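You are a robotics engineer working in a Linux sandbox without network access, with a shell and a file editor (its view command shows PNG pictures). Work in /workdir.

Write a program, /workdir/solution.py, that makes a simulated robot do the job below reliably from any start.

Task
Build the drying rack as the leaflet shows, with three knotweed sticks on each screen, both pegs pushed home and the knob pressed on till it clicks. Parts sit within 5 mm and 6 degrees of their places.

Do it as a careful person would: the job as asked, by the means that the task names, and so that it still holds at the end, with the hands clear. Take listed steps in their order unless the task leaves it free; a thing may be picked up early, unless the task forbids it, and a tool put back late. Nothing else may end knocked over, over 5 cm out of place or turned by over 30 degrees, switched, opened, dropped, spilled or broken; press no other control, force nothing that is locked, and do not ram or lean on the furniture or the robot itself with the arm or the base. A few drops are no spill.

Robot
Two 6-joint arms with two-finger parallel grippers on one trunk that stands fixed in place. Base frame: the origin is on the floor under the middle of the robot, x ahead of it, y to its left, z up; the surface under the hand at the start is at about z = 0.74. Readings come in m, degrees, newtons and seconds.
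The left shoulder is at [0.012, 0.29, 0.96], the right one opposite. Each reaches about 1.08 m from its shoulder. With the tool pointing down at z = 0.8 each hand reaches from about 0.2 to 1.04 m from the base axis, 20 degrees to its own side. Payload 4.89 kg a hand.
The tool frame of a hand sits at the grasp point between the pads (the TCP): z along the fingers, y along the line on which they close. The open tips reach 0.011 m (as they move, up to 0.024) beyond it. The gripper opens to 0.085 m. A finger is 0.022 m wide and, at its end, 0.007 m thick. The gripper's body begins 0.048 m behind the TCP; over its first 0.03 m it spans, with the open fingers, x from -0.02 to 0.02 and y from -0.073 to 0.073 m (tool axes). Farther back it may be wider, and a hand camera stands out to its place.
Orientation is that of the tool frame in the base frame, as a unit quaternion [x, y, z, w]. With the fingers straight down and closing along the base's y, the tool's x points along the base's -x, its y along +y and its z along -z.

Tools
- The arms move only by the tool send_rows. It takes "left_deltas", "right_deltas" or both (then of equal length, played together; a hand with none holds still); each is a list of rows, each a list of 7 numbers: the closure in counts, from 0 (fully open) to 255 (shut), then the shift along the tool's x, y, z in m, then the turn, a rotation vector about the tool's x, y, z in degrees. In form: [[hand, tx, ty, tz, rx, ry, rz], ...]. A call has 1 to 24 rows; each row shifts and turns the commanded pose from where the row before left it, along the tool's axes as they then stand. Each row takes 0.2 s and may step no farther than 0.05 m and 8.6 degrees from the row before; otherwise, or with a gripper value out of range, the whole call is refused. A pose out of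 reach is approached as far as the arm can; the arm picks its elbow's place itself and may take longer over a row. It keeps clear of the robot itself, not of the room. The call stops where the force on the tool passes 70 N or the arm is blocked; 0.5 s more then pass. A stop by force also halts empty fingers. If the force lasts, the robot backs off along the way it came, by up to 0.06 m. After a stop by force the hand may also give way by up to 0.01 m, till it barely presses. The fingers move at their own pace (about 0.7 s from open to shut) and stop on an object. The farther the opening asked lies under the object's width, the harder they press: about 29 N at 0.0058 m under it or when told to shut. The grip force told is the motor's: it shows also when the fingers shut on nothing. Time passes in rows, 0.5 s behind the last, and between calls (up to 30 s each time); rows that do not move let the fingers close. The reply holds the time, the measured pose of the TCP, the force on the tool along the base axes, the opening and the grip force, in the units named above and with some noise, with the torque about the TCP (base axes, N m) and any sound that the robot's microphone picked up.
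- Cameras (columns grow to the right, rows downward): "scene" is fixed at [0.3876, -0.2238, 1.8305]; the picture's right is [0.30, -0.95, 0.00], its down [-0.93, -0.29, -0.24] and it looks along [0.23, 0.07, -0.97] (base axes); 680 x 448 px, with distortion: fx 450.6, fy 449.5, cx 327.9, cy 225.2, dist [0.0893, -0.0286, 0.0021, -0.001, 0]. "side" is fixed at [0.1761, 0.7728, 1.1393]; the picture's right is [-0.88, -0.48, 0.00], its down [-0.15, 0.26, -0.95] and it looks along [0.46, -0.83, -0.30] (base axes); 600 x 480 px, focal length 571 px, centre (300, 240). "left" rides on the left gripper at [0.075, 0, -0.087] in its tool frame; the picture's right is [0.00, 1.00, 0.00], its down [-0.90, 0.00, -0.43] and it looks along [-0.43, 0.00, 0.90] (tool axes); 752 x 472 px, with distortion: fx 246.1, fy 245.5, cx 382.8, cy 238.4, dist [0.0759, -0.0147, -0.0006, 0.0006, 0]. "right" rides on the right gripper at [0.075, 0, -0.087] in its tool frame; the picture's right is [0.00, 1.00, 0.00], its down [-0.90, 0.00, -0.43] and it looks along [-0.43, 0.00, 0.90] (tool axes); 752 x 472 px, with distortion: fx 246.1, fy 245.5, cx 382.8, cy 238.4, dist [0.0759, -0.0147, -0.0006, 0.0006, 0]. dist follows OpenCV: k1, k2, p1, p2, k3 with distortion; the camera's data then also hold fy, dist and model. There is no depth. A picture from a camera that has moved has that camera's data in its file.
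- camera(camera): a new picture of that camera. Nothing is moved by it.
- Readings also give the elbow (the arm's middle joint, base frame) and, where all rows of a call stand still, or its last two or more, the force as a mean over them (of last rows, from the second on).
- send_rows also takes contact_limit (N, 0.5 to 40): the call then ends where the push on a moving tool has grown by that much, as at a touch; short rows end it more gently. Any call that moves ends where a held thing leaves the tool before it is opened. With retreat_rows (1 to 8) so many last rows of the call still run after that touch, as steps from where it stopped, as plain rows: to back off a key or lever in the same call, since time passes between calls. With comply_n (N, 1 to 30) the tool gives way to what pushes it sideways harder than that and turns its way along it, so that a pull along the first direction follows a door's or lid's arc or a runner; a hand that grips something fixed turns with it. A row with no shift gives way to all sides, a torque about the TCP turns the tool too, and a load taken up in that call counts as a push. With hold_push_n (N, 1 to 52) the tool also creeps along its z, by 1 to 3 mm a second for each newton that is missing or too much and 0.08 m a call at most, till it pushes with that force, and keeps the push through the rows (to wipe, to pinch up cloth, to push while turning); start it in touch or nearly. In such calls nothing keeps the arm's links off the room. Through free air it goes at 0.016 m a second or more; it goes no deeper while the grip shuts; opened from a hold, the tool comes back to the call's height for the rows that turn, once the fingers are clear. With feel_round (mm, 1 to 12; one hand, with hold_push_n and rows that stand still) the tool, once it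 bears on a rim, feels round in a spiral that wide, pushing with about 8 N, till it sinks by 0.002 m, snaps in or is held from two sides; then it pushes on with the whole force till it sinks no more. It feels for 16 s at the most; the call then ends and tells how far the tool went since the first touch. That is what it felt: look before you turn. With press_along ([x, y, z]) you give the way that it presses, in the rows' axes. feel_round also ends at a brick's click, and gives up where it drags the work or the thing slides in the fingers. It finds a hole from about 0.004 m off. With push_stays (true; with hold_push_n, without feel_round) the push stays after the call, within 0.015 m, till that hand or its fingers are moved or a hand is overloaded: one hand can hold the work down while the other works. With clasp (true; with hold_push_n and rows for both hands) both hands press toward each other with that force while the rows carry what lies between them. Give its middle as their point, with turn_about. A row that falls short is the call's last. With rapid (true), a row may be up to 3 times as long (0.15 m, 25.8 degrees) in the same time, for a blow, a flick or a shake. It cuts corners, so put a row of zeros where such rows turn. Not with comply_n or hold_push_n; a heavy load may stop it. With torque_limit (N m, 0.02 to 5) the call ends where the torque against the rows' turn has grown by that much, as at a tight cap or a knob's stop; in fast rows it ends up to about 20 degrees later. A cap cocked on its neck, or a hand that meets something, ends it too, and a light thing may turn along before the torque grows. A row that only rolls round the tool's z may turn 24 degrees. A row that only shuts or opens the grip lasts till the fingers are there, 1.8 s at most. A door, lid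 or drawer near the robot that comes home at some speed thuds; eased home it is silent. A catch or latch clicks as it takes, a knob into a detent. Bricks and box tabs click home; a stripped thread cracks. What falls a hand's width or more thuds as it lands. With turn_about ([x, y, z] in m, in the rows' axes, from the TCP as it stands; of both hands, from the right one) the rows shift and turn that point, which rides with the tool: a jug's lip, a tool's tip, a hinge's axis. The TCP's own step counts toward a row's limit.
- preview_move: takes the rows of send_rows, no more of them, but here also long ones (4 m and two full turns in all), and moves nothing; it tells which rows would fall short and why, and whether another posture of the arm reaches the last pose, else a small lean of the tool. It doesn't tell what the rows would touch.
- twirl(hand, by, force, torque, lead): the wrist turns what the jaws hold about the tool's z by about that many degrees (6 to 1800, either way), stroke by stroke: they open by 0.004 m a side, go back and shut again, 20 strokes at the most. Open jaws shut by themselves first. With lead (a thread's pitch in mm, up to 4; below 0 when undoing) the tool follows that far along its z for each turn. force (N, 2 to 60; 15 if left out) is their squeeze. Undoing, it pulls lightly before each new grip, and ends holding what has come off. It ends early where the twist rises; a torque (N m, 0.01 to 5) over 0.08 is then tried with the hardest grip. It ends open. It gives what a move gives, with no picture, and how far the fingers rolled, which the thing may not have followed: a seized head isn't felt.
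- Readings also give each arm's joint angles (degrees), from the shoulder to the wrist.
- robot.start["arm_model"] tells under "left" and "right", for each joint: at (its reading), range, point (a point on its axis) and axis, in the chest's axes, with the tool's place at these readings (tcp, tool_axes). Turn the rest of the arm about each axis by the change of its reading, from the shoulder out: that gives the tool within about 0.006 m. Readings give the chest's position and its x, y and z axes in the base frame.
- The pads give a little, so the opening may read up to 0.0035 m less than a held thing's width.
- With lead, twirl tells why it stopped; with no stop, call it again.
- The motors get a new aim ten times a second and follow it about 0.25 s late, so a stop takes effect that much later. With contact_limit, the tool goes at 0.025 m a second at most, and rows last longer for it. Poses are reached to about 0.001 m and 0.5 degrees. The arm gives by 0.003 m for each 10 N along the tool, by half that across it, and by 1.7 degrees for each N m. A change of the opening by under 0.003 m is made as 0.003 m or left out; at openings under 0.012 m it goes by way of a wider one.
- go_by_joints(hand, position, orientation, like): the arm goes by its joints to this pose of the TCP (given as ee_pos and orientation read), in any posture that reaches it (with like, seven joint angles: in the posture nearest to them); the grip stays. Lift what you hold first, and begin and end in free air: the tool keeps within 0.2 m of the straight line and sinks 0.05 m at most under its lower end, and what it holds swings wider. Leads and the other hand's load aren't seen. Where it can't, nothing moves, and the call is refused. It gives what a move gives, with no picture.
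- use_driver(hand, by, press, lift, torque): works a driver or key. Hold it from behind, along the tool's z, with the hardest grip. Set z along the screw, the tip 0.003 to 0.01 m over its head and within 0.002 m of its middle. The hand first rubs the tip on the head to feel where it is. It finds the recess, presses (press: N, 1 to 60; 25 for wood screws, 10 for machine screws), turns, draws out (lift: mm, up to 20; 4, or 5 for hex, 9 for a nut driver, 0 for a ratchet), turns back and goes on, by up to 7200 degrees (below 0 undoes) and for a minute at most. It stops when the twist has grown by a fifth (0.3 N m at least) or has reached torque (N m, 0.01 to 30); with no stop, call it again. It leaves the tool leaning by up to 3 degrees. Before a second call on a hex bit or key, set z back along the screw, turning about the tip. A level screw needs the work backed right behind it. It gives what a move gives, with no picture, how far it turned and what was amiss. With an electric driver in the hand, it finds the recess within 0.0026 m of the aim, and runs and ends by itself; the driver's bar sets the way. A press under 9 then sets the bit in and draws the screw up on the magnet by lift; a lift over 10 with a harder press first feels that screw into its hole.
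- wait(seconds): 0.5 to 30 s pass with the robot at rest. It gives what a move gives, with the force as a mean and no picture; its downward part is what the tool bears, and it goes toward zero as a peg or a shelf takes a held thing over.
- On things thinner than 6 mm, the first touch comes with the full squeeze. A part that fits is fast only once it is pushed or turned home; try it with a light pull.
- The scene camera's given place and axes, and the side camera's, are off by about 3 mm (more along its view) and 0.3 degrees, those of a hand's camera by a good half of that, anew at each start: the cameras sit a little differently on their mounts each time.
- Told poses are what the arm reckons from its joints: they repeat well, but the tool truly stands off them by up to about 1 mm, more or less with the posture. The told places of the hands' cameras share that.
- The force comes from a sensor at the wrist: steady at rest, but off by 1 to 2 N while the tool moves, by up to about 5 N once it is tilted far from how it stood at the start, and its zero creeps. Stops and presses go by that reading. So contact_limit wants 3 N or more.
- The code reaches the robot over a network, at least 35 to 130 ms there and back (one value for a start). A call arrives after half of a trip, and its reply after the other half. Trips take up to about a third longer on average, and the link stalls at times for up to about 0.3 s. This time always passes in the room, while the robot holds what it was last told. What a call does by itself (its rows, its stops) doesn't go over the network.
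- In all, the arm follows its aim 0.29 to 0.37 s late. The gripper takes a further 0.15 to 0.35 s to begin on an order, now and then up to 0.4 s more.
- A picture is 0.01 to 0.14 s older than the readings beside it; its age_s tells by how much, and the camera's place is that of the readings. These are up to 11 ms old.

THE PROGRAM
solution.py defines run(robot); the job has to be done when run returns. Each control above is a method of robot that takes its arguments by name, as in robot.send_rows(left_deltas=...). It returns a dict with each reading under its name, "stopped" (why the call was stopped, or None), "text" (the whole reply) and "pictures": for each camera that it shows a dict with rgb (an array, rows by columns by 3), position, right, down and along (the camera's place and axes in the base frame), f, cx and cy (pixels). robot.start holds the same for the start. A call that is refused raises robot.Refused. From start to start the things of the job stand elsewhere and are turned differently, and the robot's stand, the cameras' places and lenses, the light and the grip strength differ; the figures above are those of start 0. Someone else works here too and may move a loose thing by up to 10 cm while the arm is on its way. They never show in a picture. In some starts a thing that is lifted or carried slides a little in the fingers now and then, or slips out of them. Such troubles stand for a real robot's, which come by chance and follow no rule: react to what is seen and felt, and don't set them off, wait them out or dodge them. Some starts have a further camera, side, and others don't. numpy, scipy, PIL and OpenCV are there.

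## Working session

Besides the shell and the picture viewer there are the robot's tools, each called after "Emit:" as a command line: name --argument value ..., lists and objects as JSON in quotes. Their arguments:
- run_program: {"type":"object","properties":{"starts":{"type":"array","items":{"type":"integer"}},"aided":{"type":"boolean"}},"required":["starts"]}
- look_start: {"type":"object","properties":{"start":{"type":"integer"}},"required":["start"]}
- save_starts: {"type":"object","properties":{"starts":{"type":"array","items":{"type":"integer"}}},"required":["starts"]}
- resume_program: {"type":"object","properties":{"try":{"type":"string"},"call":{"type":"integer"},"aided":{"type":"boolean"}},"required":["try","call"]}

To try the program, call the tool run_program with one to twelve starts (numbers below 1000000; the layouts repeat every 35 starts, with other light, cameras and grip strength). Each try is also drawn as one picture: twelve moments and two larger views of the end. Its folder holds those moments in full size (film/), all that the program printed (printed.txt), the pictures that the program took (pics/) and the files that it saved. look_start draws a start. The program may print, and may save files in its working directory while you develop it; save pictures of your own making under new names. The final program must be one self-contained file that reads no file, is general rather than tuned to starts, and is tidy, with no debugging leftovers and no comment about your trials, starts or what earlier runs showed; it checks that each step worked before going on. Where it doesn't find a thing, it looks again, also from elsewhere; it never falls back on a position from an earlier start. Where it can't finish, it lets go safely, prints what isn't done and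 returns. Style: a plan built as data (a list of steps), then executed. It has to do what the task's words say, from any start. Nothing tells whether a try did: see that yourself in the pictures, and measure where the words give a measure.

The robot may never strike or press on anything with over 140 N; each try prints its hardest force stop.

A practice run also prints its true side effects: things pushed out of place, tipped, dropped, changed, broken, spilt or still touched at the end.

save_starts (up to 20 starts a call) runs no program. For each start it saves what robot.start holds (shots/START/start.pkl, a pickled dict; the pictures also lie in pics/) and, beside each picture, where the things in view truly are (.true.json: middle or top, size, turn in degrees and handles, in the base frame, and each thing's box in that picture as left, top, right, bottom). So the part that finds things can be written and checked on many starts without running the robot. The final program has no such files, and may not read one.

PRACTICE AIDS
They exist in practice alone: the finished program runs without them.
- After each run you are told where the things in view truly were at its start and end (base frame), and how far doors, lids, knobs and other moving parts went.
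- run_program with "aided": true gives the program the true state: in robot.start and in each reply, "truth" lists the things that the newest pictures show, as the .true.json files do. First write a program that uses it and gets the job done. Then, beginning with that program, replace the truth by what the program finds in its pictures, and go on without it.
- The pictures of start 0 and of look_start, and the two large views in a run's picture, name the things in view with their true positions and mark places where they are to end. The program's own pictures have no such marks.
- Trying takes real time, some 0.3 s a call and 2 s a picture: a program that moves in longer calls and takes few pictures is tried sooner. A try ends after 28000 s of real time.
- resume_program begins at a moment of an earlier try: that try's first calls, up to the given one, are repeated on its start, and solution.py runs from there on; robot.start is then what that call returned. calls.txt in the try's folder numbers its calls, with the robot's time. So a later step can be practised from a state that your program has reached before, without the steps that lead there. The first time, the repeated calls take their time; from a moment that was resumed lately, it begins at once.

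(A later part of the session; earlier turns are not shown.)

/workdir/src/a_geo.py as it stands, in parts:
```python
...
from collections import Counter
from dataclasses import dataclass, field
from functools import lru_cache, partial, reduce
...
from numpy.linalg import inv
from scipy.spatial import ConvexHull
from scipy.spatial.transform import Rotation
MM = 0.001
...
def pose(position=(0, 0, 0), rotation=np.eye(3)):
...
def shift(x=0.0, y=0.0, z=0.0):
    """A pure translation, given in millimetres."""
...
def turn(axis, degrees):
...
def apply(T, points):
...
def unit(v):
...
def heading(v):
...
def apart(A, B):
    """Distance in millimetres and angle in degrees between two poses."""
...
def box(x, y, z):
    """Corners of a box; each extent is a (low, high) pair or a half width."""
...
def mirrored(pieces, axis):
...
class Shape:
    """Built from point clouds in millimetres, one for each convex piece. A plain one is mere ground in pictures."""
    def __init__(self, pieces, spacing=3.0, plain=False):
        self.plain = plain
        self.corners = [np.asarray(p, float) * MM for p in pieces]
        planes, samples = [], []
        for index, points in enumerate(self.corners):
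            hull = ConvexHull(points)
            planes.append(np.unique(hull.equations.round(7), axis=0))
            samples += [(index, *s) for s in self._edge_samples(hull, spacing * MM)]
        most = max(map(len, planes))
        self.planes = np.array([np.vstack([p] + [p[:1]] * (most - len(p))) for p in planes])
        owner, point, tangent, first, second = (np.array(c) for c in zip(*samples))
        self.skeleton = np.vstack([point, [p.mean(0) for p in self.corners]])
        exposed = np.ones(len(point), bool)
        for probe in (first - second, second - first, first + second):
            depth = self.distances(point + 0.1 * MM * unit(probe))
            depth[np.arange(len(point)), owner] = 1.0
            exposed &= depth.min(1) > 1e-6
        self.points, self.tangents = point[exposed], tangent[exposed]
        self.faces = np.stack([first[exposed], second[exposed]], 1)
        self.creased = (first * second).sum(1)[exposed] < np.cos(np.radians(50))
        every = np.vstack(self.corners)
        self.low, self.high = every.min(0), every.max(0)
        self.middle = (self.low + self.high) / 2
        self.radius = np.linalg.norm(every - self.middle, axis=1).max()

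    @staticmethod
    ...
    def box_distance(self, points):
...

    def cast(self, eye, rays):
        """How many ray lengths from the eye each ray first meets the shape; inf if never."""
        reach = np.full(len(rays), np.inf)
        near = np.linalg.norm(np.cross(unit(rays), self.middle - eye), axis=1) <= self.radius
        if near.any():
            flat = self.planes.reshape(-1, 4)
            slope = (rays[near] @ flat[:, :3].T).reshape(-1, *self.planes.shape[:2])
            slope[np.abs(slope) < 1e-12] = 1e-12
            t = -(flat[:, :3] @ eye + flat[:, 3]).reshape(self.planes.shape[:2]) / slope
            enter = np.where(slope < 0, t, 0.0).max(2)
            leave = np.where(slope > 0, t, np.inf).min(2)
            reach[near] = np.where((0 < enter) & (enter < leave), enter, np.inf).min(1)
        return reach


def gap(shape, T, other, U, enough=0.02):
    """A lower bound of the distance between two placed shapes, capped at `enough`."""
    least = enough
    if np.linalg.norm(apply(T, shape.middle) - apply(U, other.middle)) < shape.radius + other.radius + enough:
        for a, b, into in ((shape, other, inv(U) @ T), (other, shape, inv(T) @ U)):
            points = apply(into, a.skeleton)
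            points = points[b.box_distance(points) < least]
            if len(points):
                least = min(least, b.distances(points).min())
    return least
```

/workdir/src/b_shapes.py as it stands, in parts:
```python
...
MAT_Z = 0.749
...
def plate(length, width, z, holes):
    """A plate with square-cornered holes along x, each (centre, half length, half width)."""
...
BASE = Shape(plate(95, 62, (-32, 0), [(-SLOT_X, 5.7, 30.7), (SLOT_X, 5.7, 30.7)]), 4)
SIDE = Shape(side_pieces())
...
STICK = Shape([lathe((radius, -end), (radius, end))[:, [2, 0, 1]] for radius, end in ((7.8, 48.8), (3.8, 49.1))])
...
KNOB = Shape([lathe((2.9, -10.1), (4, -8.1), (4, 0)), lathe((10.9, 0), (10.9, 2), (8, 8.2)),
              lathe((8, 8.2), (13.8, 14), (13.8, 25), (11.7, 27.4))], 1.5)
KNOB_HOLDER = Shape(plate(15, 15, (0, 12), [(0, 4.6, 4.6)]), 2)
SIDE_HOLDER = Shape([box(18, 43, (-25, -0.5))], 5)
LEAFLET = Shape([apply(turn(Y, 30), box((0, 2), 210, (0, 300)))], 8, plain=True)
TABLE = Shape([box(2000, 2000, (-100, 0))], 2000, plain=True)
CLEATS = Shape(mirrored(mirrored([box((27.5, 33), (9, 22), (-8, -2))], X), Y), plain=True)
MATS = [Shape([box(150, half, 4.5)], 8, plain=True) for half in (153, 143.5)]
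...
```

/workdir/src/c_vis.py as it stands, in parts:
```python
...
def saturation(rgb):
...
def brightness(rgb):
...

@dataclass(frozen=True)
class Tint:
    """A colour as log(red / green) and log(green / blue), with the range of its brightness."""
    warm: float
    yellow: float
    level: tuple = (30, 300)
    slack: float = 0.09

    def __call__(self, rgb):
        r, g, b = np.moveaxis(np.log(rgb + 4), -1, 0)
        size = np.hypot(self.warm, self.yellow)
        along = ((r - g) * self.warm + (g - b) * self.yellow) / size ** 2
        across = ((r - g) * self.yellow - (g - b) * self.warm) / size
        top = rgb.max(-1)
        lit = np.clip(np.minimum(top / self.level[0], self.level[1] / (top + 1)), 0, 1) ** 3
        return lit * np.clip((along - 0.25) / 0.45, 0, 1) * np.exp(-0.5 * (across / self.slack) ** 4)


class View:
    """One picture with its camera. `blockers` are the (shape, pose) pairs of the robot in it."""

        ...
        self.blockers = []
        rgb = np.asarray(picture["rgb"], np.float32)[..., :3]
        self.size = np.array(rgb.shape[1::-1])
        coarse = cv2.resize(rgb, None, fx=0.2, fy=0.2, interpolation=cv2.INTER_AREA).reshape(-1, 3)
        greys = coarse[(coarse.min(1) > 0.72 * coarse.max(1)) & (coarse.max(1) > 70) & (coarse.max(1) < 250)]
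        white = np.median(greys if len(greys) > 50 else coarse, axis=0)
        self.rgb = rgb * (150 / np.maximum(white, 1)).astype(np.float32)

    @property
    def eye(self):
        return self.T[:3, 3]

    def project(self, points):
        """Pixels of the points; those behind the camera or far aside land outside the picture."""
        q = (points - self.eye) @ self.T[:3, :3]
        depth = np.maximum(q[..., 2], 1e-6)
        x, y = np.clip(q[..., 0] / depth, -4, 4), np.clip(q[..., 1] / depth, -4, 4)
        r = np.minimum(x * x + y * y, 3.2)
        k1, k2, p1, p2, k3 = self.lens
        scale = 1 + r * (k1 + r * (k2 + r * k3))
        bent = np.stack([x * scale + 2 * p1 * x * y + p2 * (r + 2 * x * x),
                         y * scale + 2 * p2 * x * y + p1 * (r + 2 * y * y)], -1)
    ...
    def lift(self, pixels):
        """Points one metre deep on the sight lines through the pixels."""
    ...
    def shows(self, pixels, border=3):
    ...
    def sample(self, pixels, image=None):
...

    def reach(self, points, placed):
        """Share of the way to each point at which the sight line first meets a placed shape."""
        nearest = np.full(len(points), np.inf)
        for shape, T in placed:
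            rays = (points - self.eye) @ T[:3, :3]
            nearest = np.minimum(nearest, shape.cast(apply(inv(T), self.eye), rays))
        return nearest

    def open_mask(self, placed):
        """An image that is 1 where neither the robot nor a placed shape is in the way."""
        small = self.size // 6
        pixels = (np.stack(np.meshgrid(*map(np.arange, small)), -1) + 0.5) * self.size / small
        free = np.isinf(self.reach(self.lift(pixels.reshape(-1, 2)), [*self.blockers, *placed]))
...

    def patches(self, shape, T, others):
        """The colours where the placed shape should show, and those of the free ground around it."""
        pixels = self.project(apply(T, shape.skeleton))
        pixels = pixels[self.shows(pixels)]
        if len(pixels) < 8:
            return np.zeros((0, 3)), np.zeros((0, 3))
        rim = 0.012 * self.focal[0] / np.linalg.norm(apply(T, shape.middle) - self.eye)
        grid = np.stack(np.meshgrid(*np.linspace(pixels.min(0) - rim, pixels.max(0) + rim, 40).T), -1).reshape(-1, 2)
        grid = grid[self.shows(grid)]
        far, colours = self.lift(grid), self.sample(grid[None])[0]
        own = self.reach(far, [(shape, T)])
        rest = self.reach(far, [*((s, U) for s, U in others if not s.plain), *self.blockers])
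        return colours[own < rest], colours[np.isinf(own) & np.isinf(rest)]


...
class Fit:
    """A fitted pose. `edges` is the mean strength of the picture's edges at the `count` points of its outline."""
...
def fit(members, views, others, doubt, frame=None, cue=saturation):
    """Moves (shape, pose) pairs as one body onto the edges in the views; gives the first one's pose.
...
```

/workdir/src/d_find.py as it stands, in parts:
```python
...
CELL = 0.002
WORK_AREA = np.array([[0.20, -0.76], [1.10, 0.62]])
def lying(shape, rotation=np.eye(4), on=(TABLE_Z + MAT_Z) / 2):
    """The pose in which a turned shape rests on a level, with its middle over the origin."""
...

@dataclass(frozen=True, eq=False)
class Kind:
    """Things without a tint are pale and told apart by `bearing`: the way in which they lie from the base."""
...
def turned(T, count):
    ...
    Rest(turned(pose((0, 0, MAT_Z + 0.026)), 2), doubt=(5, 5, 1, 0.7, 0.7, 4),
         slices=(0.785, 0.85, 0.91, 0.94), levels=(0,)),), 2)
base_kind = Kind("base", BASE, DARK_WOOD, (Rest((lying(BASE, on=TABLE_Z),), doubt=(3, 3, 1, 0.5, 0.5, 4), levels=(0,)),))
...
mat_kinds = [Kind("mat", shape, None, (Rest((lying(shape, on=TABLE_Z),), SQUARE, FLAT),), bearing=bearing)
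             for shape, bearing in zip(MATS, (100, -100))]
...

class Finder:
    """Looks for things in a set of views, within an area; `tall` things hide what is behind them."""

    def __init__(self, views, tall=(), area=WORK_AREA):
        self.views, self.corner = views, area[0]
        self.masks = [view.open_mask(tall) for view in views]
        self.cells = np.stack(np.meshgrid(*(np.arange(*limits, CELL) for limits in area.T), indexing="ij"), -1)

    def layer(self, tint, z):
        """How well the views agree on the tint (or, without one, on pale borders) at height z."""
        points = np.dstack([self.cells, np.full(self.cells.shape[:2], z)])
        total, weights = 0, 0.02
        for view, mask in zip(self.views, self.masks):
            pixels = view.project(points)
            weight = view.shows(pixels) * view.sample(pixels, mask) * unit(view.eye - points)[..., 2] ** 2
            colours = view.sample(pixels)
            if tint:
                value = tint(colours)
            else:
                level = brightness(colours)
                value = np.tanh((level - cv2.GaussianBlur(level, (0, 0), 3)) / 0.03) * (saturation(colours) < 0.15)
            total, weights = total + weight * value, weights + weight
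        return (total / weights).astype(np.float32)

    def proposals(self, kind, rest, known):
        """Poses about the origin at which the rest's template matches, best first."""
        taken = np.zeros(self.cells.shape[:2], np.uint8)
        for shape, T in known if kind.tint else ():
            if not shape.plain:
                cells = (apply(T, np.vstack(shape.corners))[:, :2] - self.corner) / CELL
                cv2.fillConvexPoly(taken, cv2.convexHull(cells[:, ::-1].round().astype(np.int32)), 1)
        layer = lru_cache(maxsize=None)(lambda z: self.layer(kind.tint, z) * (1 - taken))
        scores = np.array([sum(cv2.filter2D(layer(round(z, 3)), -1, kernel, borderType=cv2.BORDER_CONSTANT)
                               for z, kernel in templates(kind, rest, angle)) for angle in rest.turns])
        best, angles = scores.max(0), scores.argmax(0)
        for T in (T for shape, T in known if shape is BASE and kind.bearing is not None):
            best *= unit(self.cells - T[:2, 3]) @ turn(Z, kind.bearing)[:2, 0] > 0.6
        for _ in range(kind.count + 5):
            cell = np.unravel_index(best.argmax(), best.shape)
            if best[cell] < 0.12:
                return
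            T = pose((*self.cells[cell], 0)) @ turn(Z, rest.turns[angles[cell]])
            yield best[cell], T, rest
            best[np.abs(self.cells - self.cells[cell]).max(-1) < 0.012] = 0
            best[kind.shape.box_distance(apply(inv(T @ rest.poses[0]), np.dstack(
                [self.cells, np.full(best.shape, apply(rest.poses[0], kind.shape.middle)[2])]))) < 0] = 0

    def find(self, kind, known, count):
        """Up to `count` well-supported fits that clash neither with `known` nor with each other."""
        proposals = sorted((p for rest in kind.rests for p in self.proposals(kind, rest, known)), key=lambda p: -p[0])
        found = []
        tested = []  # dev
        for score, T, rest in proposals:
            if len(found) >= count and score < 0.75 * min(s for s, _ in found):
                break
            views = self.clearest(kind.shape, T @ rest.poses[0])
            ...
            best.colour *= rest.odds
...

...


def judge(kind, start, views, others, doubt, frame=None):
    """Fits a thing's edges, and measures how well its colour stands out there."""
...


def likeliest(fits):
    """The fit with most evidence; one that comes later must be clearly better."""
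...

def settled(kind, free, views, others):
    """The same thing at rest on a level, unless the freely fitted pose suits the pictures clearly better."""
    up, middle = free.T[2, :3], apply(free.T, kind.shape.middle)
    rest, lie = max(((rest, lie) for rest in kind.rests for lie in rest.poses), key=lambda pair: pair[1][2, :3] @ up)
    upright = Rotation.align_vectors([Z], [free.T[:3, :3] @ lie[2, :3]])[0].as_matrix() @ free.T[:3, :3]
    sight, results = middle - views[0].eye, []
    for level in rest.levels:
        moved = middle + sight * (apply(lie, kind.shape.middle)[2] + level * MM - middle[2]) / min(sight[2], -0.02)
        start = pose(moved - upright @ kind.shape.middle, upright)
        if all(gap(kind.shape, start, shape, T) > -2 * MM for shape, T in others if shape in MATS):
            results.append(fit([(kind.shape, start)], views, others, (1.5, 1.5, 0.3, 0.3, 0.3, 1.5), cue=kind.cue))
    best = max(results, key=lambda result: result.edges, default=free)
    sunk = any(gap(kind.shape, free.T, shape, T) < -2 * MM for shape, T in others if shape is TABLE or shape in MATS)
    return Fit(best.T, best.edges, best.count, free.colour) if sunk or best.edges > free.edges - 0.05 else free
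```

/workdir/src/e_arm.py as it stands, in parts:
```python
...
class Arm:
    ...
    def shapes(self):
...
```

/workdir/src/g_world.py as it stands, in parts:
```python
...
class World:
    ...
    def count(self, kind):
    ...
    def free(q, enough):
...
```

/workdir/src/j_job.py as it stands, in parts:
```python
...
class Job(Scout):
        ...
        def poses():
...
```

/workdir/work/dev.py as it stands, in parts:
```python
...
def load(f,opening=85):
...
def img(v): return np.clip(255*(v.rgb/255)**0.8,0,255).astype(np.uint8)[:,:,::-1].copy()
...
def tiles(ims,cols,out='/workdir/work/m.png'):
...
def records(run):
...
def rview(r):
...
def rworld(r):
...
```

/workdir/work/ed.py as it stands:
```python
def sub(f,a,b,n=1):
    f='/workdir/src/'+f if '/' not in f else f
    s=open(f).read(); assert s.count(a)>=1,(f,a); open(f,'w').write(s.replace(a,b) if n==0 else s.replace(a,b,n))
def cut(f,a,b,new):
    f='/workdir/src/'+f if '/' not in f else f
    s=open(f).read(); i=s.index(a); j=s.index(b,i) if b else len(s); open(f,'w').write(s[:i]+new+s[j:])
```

```bash
cd /workdir; ls runs/027_start145/pics | head -12; cat > work/k1.py <<'E'
exec(open('/workdir/work/dev.py').read())
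ims=[]
for run in ('027_start145','027_start171'):
    A=records(run); cs=[c for c in sorted(A) if A[c]['arm']=='right'][:2]
    for c in cs: ims.append(img(rview(A[c])))
tiles(ims,2)
E
python work/k1.py
```

```text
000_left.json
000_left.png
000_right.json
000_right.png
000_scene.json
000_scene.png
000_side.json
000_side.png
006_left.json
006_left.png
009_left.json
009_left.png
```

View /workdir/work/m.png

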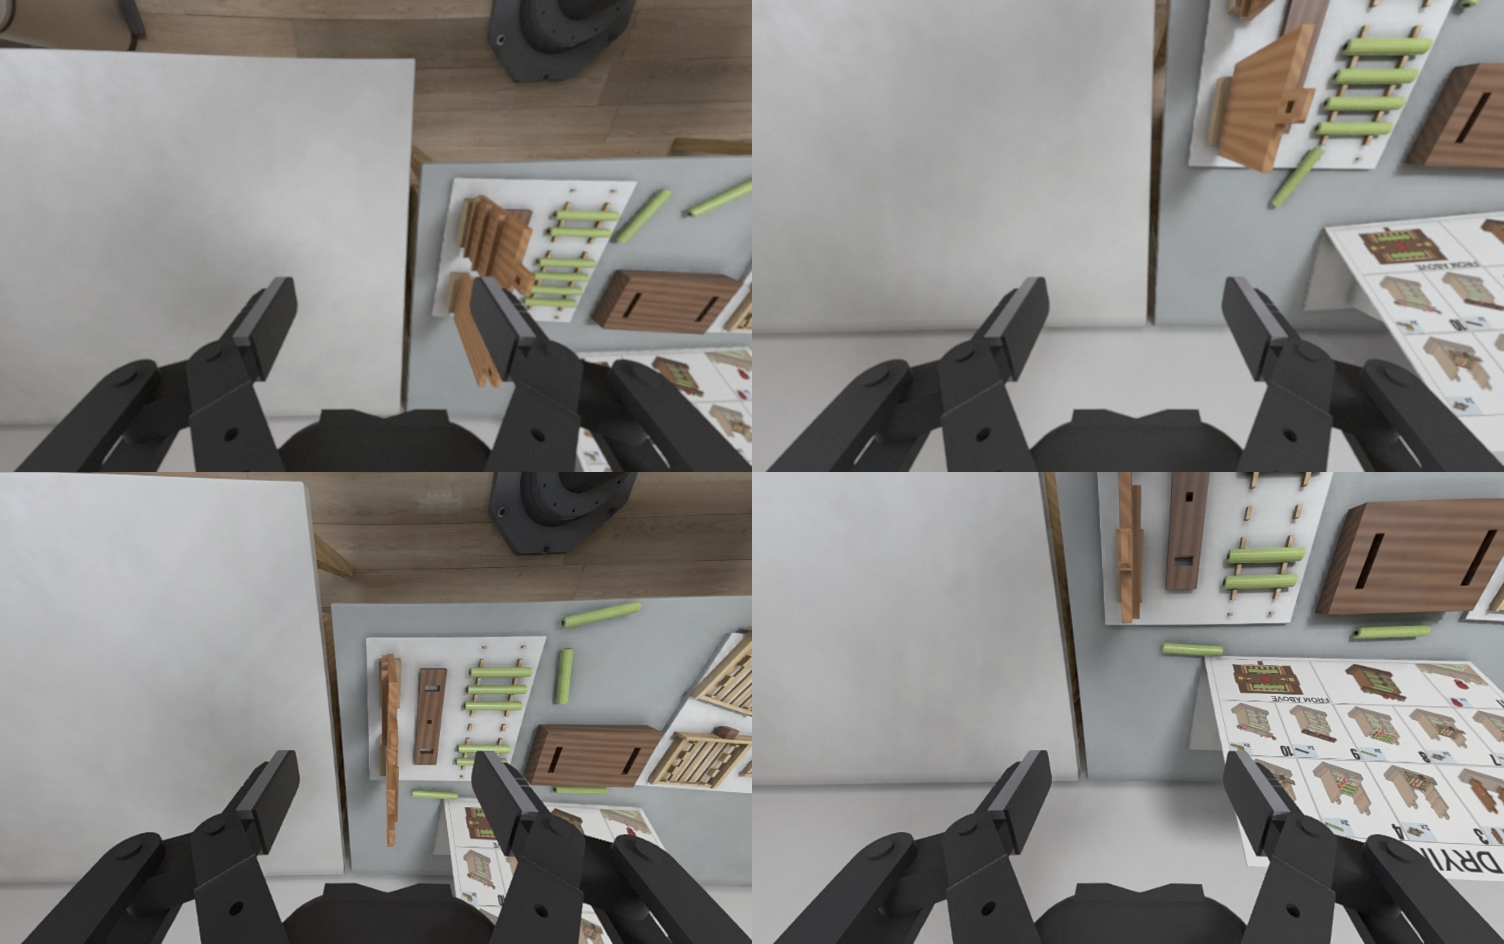

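```bash
cd /workdir; cat > work/k2.py <<'E'
exec(open('/workdir/work/dev.py').read())
for run in sorted(glob.glob('/workdir/runs/02[467]_*')):
    st=sorted(glob.glob(run+'/state_*.pkl'),key=lambda f:int(f.split('_')[-1][:-4]))[1]
    w=rworld(pickle.load(open(st,'rb')))
    mat=[t for t in w.things if t.kind is mat_kinds[1]]
    if not mat: print(run,'no mat'); continue
    M=inv(mat[0].T)
    P=np.array([np.r_[(M@t.T)[:3,3]*1000,(heading((M@t.T)[:,0]))%180] for t in w.things if t.kind is stick_kind])
    P=P[(abs(P[:,0])<150)&(abs(P[:,1])<143)&(abs(P[:,3]-90)<6)]
    ph=(P[:,0]+15.5)%31-15.5
    H=np.array([np.r_[(M@T)[:2,3]*1000,heading((M@T)[:,0])] for s,T in w.fixtures[1:]])
    print(run[-8:],len(P),'x',np.median(ph).round(1),ph.std().round(1),'y',np.median(P[:,1]).round(1),P[:,1].std().round(1),'h',np.median(P[:,3]).round(1),'z',np.median(P[:,2]).round(1),H.round(0).tolist())
E
python work/k2.py
```

```text
start107 6 x -1.0 0.4 y 80.9 0.4 h 89.9 z 12.5 [[75.0, -105.0, 91.0], [-74.0, -104.0, -91.0]]
start119 6 x -0.9 0.2 y 80.5 0.4 h 89.8 z 12.8 [[-75.0, -105.0, -90.0], [75.0, -104.0, -90.0]]
start125 5 x -0.5 1.2 y 80.7 0.5 h 90.0 z 11.7 [[-75.0, -105.0, -90.0], [75.0, -105.0, 90.0]]
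start133 5 x -1.1 1.1 y 80.7 0.6 h 89.9 z 12.6 [[75.0, -105.0, 90.0], [-75.0, -105.0, -90.0]]
start106 5 x -0.8 0.4 y 81.3 0.3 h 90.1 z 11.8 [[-75.0, -104.0, -90.0], [75.0, -105.0, 90.0]]
start109 6 x -0.9 0.7 y 79.5 0.3 h 90.2 z 12.9 [[75.0, -106.0, 90.0], [-76.0, -105.0, -90.0]]
start111 8 x -2.9 1.3 y 80.9 0.3 h 89.7 z 12.2 [[-78.0, -104.0, -91.0], [73.0, -104.0, 90.0]]
start118 8 x -0.3 0.1 y 78.8 0.2 h 89.9 z 12.2 [[75.0, -107.0, 90.0], [-75.0, -105.0, -90.0]]
start121 7 x -0.7 0.8 y 79.6 0.1 h 90.1 z 13.2 [[-75.0, -105.0, -90.0], [75.0, -105.0, 91.0]]
start122 5 x -0.7 0.4 y 81.2 0.1 h 90.0 z 12.5 [[-76.0, -104.0, -90.0], [75.0, -104.0, 90.0]]
start130 7 x -0.3 0.2 y 81.1 0.1 h 90.0 z 11.9 [[75.0, -105.0, 90.0], [-75.0, -104.0, -90.0]]
start154 6 x -1.8 0.5 y 78.8 0.2 h 89.9 z 12.7 [[-76.0, -105.0, -90.0], [75.0, -107.0, 91.0]]
start143 7 x -1.1 0.4 y 81.9 0.7 h 90.0 z 12.2 [[75.0, -105.0, 90.0], [-75.0, -103.0, -91.0]]
start145 6 x -1.4 0.3 y 81.2 0.3 h 90.1 z 11.6 [[75.0, -104.0, 91.0], [-75.0, -103.0, -90.0]]
start147 8 x -0.9 0.3 y 80.9 0.2 h 89.9 z 11.8 [[-75.0, -104.0, -90.0], [74.0, -104.0, 90.0]]
start148 6 x -0.8 0.2 y 80.8 0.2 h 90.1 z 12.3 [[-75.0, -106.0, -90.0], [75.0, -104.0, 91.0]]
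start149 7 x -0.8 0.4 y 79.5 0.2 h 89.7 z 10.9 [[75.0, -107.0, 90.0], [-74.0, -106.0, -91.0]]
start150 6 x -0.2 0.4 y 81.5 0.4 h 89.8 z 12.1 [[76.0, -104.0, 90.0], [-74.0, -102.0, -90.0]]
start151 6 x -0.9 0.8 y 78.7 0.6 h 90.0 z 12.1 [[-75.0, -106.0, -90.0], [75.0, -107.0, 90.0]]
start152 6 x -1.1 0.9 y 80.7 0.2 h 90.0 z 11.7 [[-76.0, -104.0, -90.0], [74.0, -105.0, 90.0]]
start155 5 x -0.4 0.3 y 80.6 0.2 h 89.9 z 11.7 [[-75.0, -104.0, -90.0], [75.0, -105.0, 90.0]]
start158 7 x -1.2 0.3 y 79.5 0.2 h 90.1 z 12.1 [[-75.0, -104.0, -90.0], [75.0, -105.0, 90.0]]
start171 5 x -0.9 0.5 y 80.4 0.5 h 89.9 z 11.6 [[-76.0, -105.0, -90.0], [74.0, -105.0, 90.0]]
start173 7 x -0.7 0.5 y 81.2 0.9 h 90.0 z 11.8 [[-75.0, -103.0, -90.0], [75.0, -103.0, 90.0]]
```

```bash
cd /workdir; cat > work/rk2.py <<'E'
import re,glob,sys,collections,numpy as np
D=collections.defaultdict(list);F=collections.defaultdict(list)
for f in sorted(glob.glob('/workdir/runs/02[67]_*/log.txt')):
    for l in open(f):
        m=re.search(r'\] found (.*) e([\d.]+) c([-\d.]+) n(\d+)',l)
        if m: F[m.group(1)].append((float(m.group(2)),float(m.group(3))))
    L=open(f).read().splitlines()
    for i,l in enumerate(L):
        if '] settled' in l:
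            m=re.search(r'\] refit (.*) e([\d.]+) c([-\d.]+) n(\d+)',L[i-3])
            if m: D[m.group(1)].append((float(m.group(2)),float(m.group(3))))
for name,S in (('found',F),('close',D)):
  for k,v in S.items():
    v=np.array(v); print(name,k.ljust(12),len(v),'e',np.percentile(v[:,0],[0,5,50]).round(2),'c',np.percentile(v[:,1],[0,5,50]).round(2),'merit',np.percentile(v[:,0]*v[:,1],[0,5,20,50]).round(2))
E
python work/rk2.py; for s in 024_start125 027_start147 027_start158; do grep -B7 "SETBACK.*slipped" runs/$s/log.txt | grep -E "mv|SETB" | cut -c1-150; done
```

```text
found side         40 e [0.4  0.44 0.49] c [0.65 0.7  0.79] merit [0.31 0.32 0.33 0.39]
found base         22 e [0.44 0.51 0.61] c [0.74 0.77 0.9 ] merit [0.38 0.44 0.47 0.54]
found leaflet      20 e [0.68 0.73 0.85] c [0.75 0.76 0.78] merit [0.55 0.6  0.63 0.66]
found mat          40 e [0.59 0.62 0.67] c [0.55 0.59 0.66] merit [0.37 0.38 0.4  0.45]
found rail         23 e [0.38 0.64 0.69] c [0.72 0.81 0.89] merit [0.34 0.48 0.58 0.61]
found screen       61 e [0.38 0.41 0.52] c [0.55 0.65 0.77] merit [0.23 0.3  0.35 0.38]
found stick        181 e [0.39 0.49 0.59] c [0.38 0.73 0.86] merit [0.18 0.38 0.46 0.5 ]
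found knob         20 e [0.52 0.62 0.74] c [0.67 0.73 0.78] merit [0.41 0.45 0.52 0.56]
found knob holder  16 e [0.37 0.37 0.5 ] c [0.45 0.51 0.76] merit [0.17 0.19 0.31 0.38]
found peg          48 e [0.34 0.4  0.55] c [0.41 0.52 0.78] merit [0.17 0.23 0.33 0.43]
close side         45 e [0.53 0.56 0.63] c [0.75 0.87 0.92] merit [0.5  0.5  0.54 0.57]
close screen       59 e [0.41 0.48 0.57] c [0.42 0.65 0.86] merit [0.17 0.4  0.43 0.47]
close stick        184 e [0.5  0.56 0.65] c [0.35 0.85 0.93] merit [0.21 0.5  0.54 0.6 ]
close rail         23 e [0.58 0.62 0.73] c [0.8  0.81 0.94] merit [0.54 0.55 0.64 0.69]
close peg          37 e [0.51 0.51 0.62] c [0.68 0.75 0.88] merit [0.35 0.38 0.47 0.54]
close knob         18 e [0.71 0.72 0.78] c [0.73 0.77 0.87] merit [0.55 0.57 0.61 0.68]
[185]   mv r 1  t 330.1 [597.3, 202.1, 800.0] err [-0.2, -0.3, 0.1] 0.26 F [0.9, 1.3, -0.5] w 32.3 M [-0.16, 0.07, -0.08] 
[186]   mv r 1 {'contact_limit': 6} t 331.8 [609.1, 202.3, 777.4] err [-0.8, -0.2, -0.7] 0.26 F [1.2, 1.8, -0.4] w 32.3 M [-0.24, 0.11, -0.11] 
[187]   mv r 1  t 333.9 [609.1, 202.3, 777.4] err [-0.5, -0.1, -0.5] 0.08 F [1.3, 2.0, -0.3] w 16.0 M [-0.25, 0.13, -0.12] 
[188]   mv r 2  t 335.1 [609.2, 202.3, 827.6] err [0.1, 0.0, 0.2] 0.0 F [1.5, 1.6, -0.6] w 8.4 M [-0.2, 0.12, -0.1] STOP stopped in row 2 (right hand)
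[188] SETBACK fit the top screen the screen has slipped out of the fingers
[274]   mv r 1  t 484.5 [605.4, -469.2, 798.2] err [-0.1, 0.1, 0.2] 0.16 F [0.0, -0.4, 0.0] w 59.6 M [0.04, 0.02, 0.01] 
[275]   mv r 1 {'contact_limit': 6} t 486.1 [605.6, -469.0, 772.8] err [0.1, 0.2, -0.2] 0.16 F [-0.3, -0.5, 0.3] w 59.6 M [0.06, -0.04, 0.0] 
[276]   mv r 1  t 488.1 [605.7, -469.0, 772.8] err [0.2, 0.1, -0.1] 0.37 F [-0.2, 0.1, 1.1] w 44.0 M [0.03, 0.07, -0.02] 
[277]   mv r 2  t 489.2 [605.5, -469.4, 823.0] err [-0.2, -0.4, 0.2] 0.0 F [0.1, -0.5, -1.4] w 44.0 M [0.05, 0.01, -0.01] 
[278]   mv r 18  t 491.7 [646.5, -379.0, 1001.0] err [-28.1, -222.0, 2.9] 54.73 F [0.0, -0.7, 0.0] w 37.7 M [0.1, 0.02, 0.01] STOP stopped in row 10 (
[278] SETBACK fit the rail the rail has slipped out of the fingers
[300]   mv r 1  t 531.5 [639.6, -437.3, 801.0] err [-0.5, -0.1, 0.1] 0.42 F [0.4, -0.3, 1.4] w 60.3 M [0.0, 0.06, 0.03] 
[301]   mv r 1 {'contact_limit': 6} t 533.2 [639.3, -432.4, 776.9] err [-0.2, 0.1, 0.5] 0.5 F [-0.1, -0.4, 1.5] w 60.3 M [0.01, -0.02, 0.0] 
[302]   mv r 1  t 535.3 [639.3, -432.5, 776.9] err [-0.2, -0.0, 0.4] 0.3 F [0.1, -0.9, 1.4] w 44.0 M [0.05, -0.02, -0.02] 
[303]   mv r 2  t 536.4 [639.3, -432.7, 826.9] err [0.0, -0.2, 0.0] 0.11 F [-0.1, -0.4, 0.3] w 35.6 M [0.04, 0.01, -0.02] STOP stopped in row 2 (right
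[303] SETBACK fit the rail the rail has slipped out of the fingers
[31]   mv r 1  t 65.0 [684.7, -539.2, 969.3] err [-0.1, 0.3, -0.1] 0.28 F [-0.1, -0.1, 0.2] w 31.7 M [0.05, 0.01, 0.0] 
[32]   mv r 1 {'contact_limit': 6} t 66.7 [684.6, -539.7, 943.9] err [-0.2, -0.2, -0.5] 0.28 F [0.2, 0.0, 0.7] w 31.7 M [0.02, 0.03, 0.01] 
[33]   mv r 1  t 68.2 [684.6, -539.7, 944.0] err [-0.1, -0.1, -0.2] 0.12 F [0.1, -0.2, 0.7] w 9.9 M [0.06, 0.02, 0.0] 
[34]   mv r 2  t 69.5 [684.1, -539.5, 993.6] err [-0.5, 0.2, -0.4] 0.0 F [-0.1, 0.2, 0.0] w 3.3 M [0.0, 0.0, -0.01] STOP stopped in row 2 (right hand)
[34] SETBACK fit the first side the side has slipped out of the fingers
[146]   mv r 1  t 250.1 [643.2, 190.6, 800.2] err [0.1, 0.1, 0.3] 0.41 F [0.4, 0.5, 1.2] w 32.0 M [-0.05, 0.09, -0.01] 
[147]   mv r 1 {'contact_limit': 6} t 251.8 [655.5, 190.3, 778.1] err [-0.2, 0.2, -0.2] 0.43 F [0.1, 0.5, 0.9] w 32.0 M [-0.06, 0.06, -0.02] 
[148]   mv r 1  t 253.8 [655.5, 190.3, 778.1] err [-0.1, 0.1, -0.1] 0.28 F [0.5, 0.4, 0.9] w 16.0 M [-0.04, 0.11, -0.01] 
[149]   mv r 2  t 255.2 [655.5, 190.1, 828.7] err [-0.0, -0.2, 0.6] 0.29 F [1.1, 0.6, -0.3] w 9.9 M [-0.08, 0.09, -0.05] STOP stopped in row 2 (right 
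[149] SETBACK fit the middle screen the screen has slipped out of the fingers
```

```bash
cd /workdir; rm -rf src_ctx6; cp -r src src_ctx6; cat > work/e1.py <<'E'
exec(open('/workdir/work/ed.py').read())
# geometry
sub('a_geo.py','from dataclasses import dataclass, field','from dataclasses import dataclass, field, replace')
sub('a_geo.py','from scipy.spatial import ConvexHull','from scipy.optimize import linprog\nfrom scipy.spatial import ConvexHull')
sub('a_geo.py','''        planes, samples = [], []
''','''        planes, samples, volumes = [], [], []
''')
sub('a_geo.py','''            planes.append(np.unique(hull.equations.round(7), axis=0))
''','''            planes.append(np.unique(hull.equations.round(7), axis=0))
            volumes.append(hull.volume)
''')
sub('a_geo.py','''        self.middle = (self.low + self.high) / 2
''','''        self.middle = (self.low + self.high) / 2
        self.centroid = np.average([p.mean(0) for p in self.corners], axis=0, weights=volumes)
''')
cut('a_geo.py','    def cast(self','def gap(','''    def cast(self, eye, rays):
        """How many ray lengths from the eye each ray first meets the shape; inf if never. Each may have its own eye."""
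        reach = np.full(len(rays), np.inf)
        near = np.linalg.norm(np.cross(unit(rays), self.middle - eye), axis=1) <= self.radius
        if near.any():
            flat, layout = self.planes.reshape(-1, 4), (-1, *self.planes.shape[:2])
            slope = (rays[near] @ flat[:, :3].T).reshape(layout)
            slope[np.abs(slope) < 1e-12] = 1e-12
            t = -((eye[near] if eye.ndim > 1 else eye) @ flat[:, :3].T + flat[:, 3]).reshape(layout) / slope
            enter = np.where(slope < 0, t, 0.0).max(2)
            leave = np.where(slope > 0, t, np.inf).min(2)
            reach[near] = np.where((0 < enter) & (enter < leave), enter, np.inf).min(1)
        return reach


def first_hits(eye, rays, placed):
    """How many ray lengths from the eye each ray first meets one of the (shape, pose) pairs."""
    return np.min([np.full(len(rays), np.inf), *(shape.cast(apply(inv(T), eye), rays @ T[:3, :3]) for shape, T in placed)], 0)


''')
sub('a_geo.py','''    return least
''','''    return least


def resting(shape, T, others):
    """The pose after a shape has sunk and tipped onto what lies under it; what it barely overlaps does not count."""
    points, centroid = apply(T, shape.skeleton[::1 + len(shape.skeleton) // 300]), apply(T, shape.centroid)
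    down, head_start = np.broadcast_to(-Z, points.shape), 0.012
    drops = np.max([first_hits(points + head_start * Z + 2 * MM * aside, down, others) for aside in (X, -X, Y, -Y)], 0)
    levers = (points - centroid)[:, :2]
    solution = linprog([1, *[0.001] * 4], -np.c_[np.ones(len(points)), levers, -levers], np.minimum(drops - head_start, 0.3),
                       bounds=[(None, None), *[(0, 0.4)] * 4]).x
    slope = solution[1:3] - solution[3:]
    return pose(centroid + solution[0] * Z) @ turn((slope[1], -slope[0], 0), np.degrees(1)) @ pose(-centroid) @ T
''')
# shapes
sub('b_shapes.py','SIDE_HOLDER = Shape([box(18, 43, (-25, -0.5))], 5)','SIDE_HOLDER = Shape([p + (0, 0, -25) for p in plate(18, 43, (0, 24.5), [(0, 5.7, 30.7)])], 5)')
sub('b_shapes.py','CLEATS = Shape(mirrored(mirrored([box((27.5, 33), (9, 22), (-8, -2))], X), Y), plain=True)',
 'CLEATS = Shape([box(6.5, 2.75, 3) + (31 * k - 0.8, y, 7.5) for k in np.arange(-4.5, 5) for y in (50.25, 110.75)], plain=True)')
# views
cut('c_vis.py','    def reach(self','    def patches(','''    def reach(self, points, placed):
        """Share of the way to each point at which the sight line first meets a placed shape."""
        return first_hits(self.eye, points - self.eye, placed)

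    def nearness(self, placed):
        """An image of one over the depth of the robot and the placed shapes."""
        small = self.size // 6
        pixels = (np.stack(np.meshgrid(*map(np.arange, small)), -1) + 0.5) * self.size / small
        depths = self.reach(self.lift(pixels.reshape(-1, 2)), [*self.blockers, *placed])
        return cv2.resize((1 / depths).reshape(small[::-1]).astype(np.float32), tuple(self.size))

''')
sub('c_vis.py','''    @property
    def evidence(self):''','''    @property
    def clear(self):
        return self.merit > 0.33

    @property
    def evidence(self):''')
# finder
cut('d_find.py','@dataclass(frozen=True)\nclass Rest','@dataclass(frozen=True, eq=False)\nclass Kind','''@dataclass(frozen=True)
class Rest:
    """A way to lie. The template matches `poses[0]` over `turns`; all poses are then tried there.

    A `fixed` rest has but one height; in a `fallen` one a thing lies only after a mishap.
    """
    poses: tuple
    turns: tuple = tuple(range(0, 180, 6))
    doubt: tuple = (3, 3, 4, 3, 3, 4)
    slices: tuple = ()
    fixed: bool = False
    fallen: bool = False
    odds: float = 1.0

    def raised(self, rise):
        """The same on top of something, where it is less likely and may lie askew."""
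        return replace(self, poses=tuple(shift(z=rise) @ T for T in self.poses), doubt=(4, 4, 6, 6, 6, 6), odds=0.7 * self.odds)


''')
sub('d_find.py','''         slices=(0.785, 0.85, 0.91, 0.94), levels=(0,)),), 2)''','''         slices=(0.785, 0.85, 0.91, 0.94), fixed=True),
    Rest(tuple(T for face in (-90, 90) for T in turned(lying(SIDE, turn(Y, face)), 2)), doubt=(6, 6, 4, 3, 3, 4), fallen=True)), 2)''')
sub('d_find.py','levels=(0,)','fixed=True',0)
sub('d_find.py','''    Rest((pose((0, 0, MAT_Z + 0.012)),), (0,), (3, 3, 1, 1, 1, 1), fixed=True)))''','''    Rest((pose((0, 0, MAT_Z + 0.012)),), (0,), (3, 3, 1, 1, 1, 1), fixed=True),
    Rest((lying(KNOB, turn(Y, 180)),), (0,), (3, 3, 4, 1, 1, 1), odds=0.8)))''')
cut('d_find.py','class Finder:','def judge(','''class Finder:
    """Looks for things in a set of views, within an area; `tall` things hide what is behind them."""

    def __init__(self, views, tall=(), area=WORK_AREA):
        self.views, self.corner = views, area[0]
        self.nearness = {view: view.nearness(tall) for view in views}
        self.cells = np.stack(np.meshgrid(*(np.arange(*limits, CELL) for limits in area.T), indexing="ij"), -1)

    def sees(self, view, points):
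        """The pixels of a grid of points, and which of them are in plain sight."""
        pixels, depths = view.project(points), (points - view.eye) @ view.T[:3, 2]
        return pixels, view.shows(pixels) & (view.sample(pixels, self.nearness[view]) * depths < 1)

    def layer(self, tint, z):
        """How well the views agree on the tint (or, without one, on pale borders) at height z."""
        points = np.dstack([self.cells, np.full(self.cells.shape[:2], z)])
        total, weights = 0, 0.02
        for view in self.views:
            pixels, seen = self.sees(view, points)
            weight = seen * unit(view.eye - points)[..., 2] ** 2
            colours = view.sample(pixels)
            if tint:
                value = tint(colours)
            else:
                level = brightness(colours)
                value = np.tanh((level - cv2.GaussianBlur(level, (0, 0), 3)) / 0.03) * (saturation(colours) < 0.15)
            total, weights = total + weight * value, weights + weight
        return (total / weights).astype(np.float32)

    def taken(self, kind, known, z):
        """The cells at height z that belong to known things of much the same colour."""
        taken = np.zeros(self.cells.shape[:2], np.uint8)
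        for shape, T in known if kind.tint else ():
            points = apply(T, np.vstack(shape.corners))
            alike = shape is kind.shape or not (shape.plain or {shape, kind.shape} & {STICK, KNOB})
            if alike and -0.03 < z - points[:, 2].min() and z - points[:, 2].max() < 0.005:
                cells = (points[:, :2] - self.corner) / CELL
                cv2.fillConvexPoly(taken, cv2.convexHull(cells[:, ::-1].round().astype(np.int32)), 1)
        return taken

    def proposals(self, kind, rest, known):
        """Poses about the origin at which the rest's template matches, best first."""
        layer = lru_cache(maxsize=None)(lambda z: self.layer(kind.tint, z) * (1 - self.taken(kind, known, z)))
        scores = np.array([sum(cv2.filter2D(layer(round(z, 3)), -1, kernel, borderType=cv2.BORDER_CONSTANT)
                               for z, kernel in templates(kind, rest, angle)) for angle in rest.turns])
        best, angles = scores.max(0), scores.argmax(0)
        for T in (T for shape, T in known if shape is BASE and kind.bearing is not None):
            best *= unit(self.cells - T[:2, 3]) @ turn(Z, kind.bearing)[:2, 0] > 0.6
        for _ in range(kind.count + 5):
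            cell = np.unravel_index(best.argmax(), best.shape)
            if best[cell] < 0.12:
                return
            T = pose((*self.cells[cell], 0)) @ turn(Z, rest.turns[angles[cell]])
            yield best[cell], T, rest
            best[np.abs(self.cells - self.cells[cell]).max(-1) < 0.012] = 0
            best[kind.shape.box_distance(apply(inv(T @ rest.poses[0]), np.dstack(
                [self.cells, np.full(best.shape, apply(rest.poses[0], kind.shape.middle)[2])]))) < 0] = 0

    def find(self, kind, rests, known, count, refuted=()):
        """Up to `count` well-supported fits that clash neither with `known` nor with each other.

        It takes more to be believed at the `refuted` places, where a close look has shown no such thing.
        """
        proposals = sorted((p for rest in rests for p in self.proposals(kind, rest, known)), key=lambda p: -p[0])
        found = []
        tested = []  # dev
        for score, T, rest in proposals:
            if len(found) >= count and score < 0.75 * min(s for s, _ in found):
                break
            views = self.clearest(kind.shape, T @ rest.poses[0])
            best = likeliest(judge(kind, T @ lie, views, known, rest.doubt) for lie in rest.poses)
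            middle = apply(best.T, kind.shape.middle)
            best.colour *= rest.odds * 0.6 ** sum(np.linalg.norm(middle - place) < 0.012 for place in refuted)
            tested.append((round(float(score), 2), round(best.edges, 2), round(best.colour, 2), best.T[:3, 3].round(3)))  # dev
            if best.believed:
                found.append((score, settled(kind, best, views, known) if kind.tint else best))
        self.tested = tested  # dev
        kept = []
        for _, best in sorted(found, key=lambda f: -f[1].merit):
            placed = [*known, *((kind.shape, k.T) for k in kept)]
            if kind.shape.plain or all(shape.plain or gap(kind.shape, best.T, shape, T) > -3 * MM for shape, T in placed):
                kept.append(best)
        return kept[:count]

    def clearest(self, shape, T):
        """The three views that show most of a placed shape, and from nearest."""
        points = apply(T, shape.skeleton[::1 + len(shape.skeleton) // 40])
        scores = [self.sees(view, points[None])[1].mean() / np.linalg.norm(points.mean(0) - view.eye) for view in self.views]
        return [self.views[k] for k in np.argsort(scores)[::-1][:3]]


''')
cut('d_find.py','def settled(',None,'''def settled(kind, free, views, others):
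    """The same thing at rest on what lies under it, unless the freely fitted pose suits the pictures clearly better."""
    shape = kind.shape
    rest, lie = max(((rest, lie) for rest in kind.rests for lie in rest.poses), key=lambda pair: pair[1][2, :3] @ free.T[2, :3])
    upright = Rotation.align_vectors([Z], [free.T[:3, :3] @ lie[2, :3]])[0].as_matrix() @ free.T[:3, :3]
    middle = apply(free.T, shape.middle)
    sight = middle - views[0].eye

    def as_seen(T):
        """The pose with the turn and the height of T that lies on the line of sight."""
        moved = middle + sight * (apply(T, shape.middle)[2] - middle[2]) / min(sight[2], -0.02)
        return pose(moved - T[:3, :3] @ shape.middle, T[:3, :3])

    flat = pose(apply(lie, shape.middle) - upright @ shape.middle, upright)
    starts, results = [], []
    for T in (flat,) if rest.fixed else (shift(z=-4.5) @ flat, shift(z=4.5) @ flat, free.T):
        for _ in () if rest.fixed else range(2):
            T = resting(shape, as_seen(T), others)
        if all(max(apart(T, earlier)) > 0.7 for earlier in starts):
            starts.append(T)
            results.append(fit([(shape, as_seen(T))], views, others, (1.5, 1.5, 0.3, 0.3, 0.3, 1.5), cue=kind.cue))
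    best = max(results, key=lambda result: result.edges)
    sunk = any(gap(shape, free.T, other, T) < -2 * MM for other, T in others if other is TABLE or other in MATS)
    return Fit(best.T, best.edges, best.count, free.colour) if sunk or best.edges > free.edges - 0.05 else free
''')
E
python work/e1.py; grep -n "Finder\|\.find(\|open_mask\|CLEATS\|SIDE_HOLDER" src/[e-z]*.py
```

```text
src/g_world.py:56:            self.fixtures.append((SIDE_HOLDER, T))
src/h_choose.py:43:        obstacles.append((CLEATS, thing.T))
src/i_look.py:77:        world, finder = self.world, Finder(views, self.world.tall())
src/i_look.py:91:            for found in Finder(views, world.tall()).find(kind, world.placed(), kind.count - world.count(kind)):
src/z_dev.py:56:    w.fixtures[1:] = [(SIDE_HOLDER, T) for T in s["fixtures"]]
```

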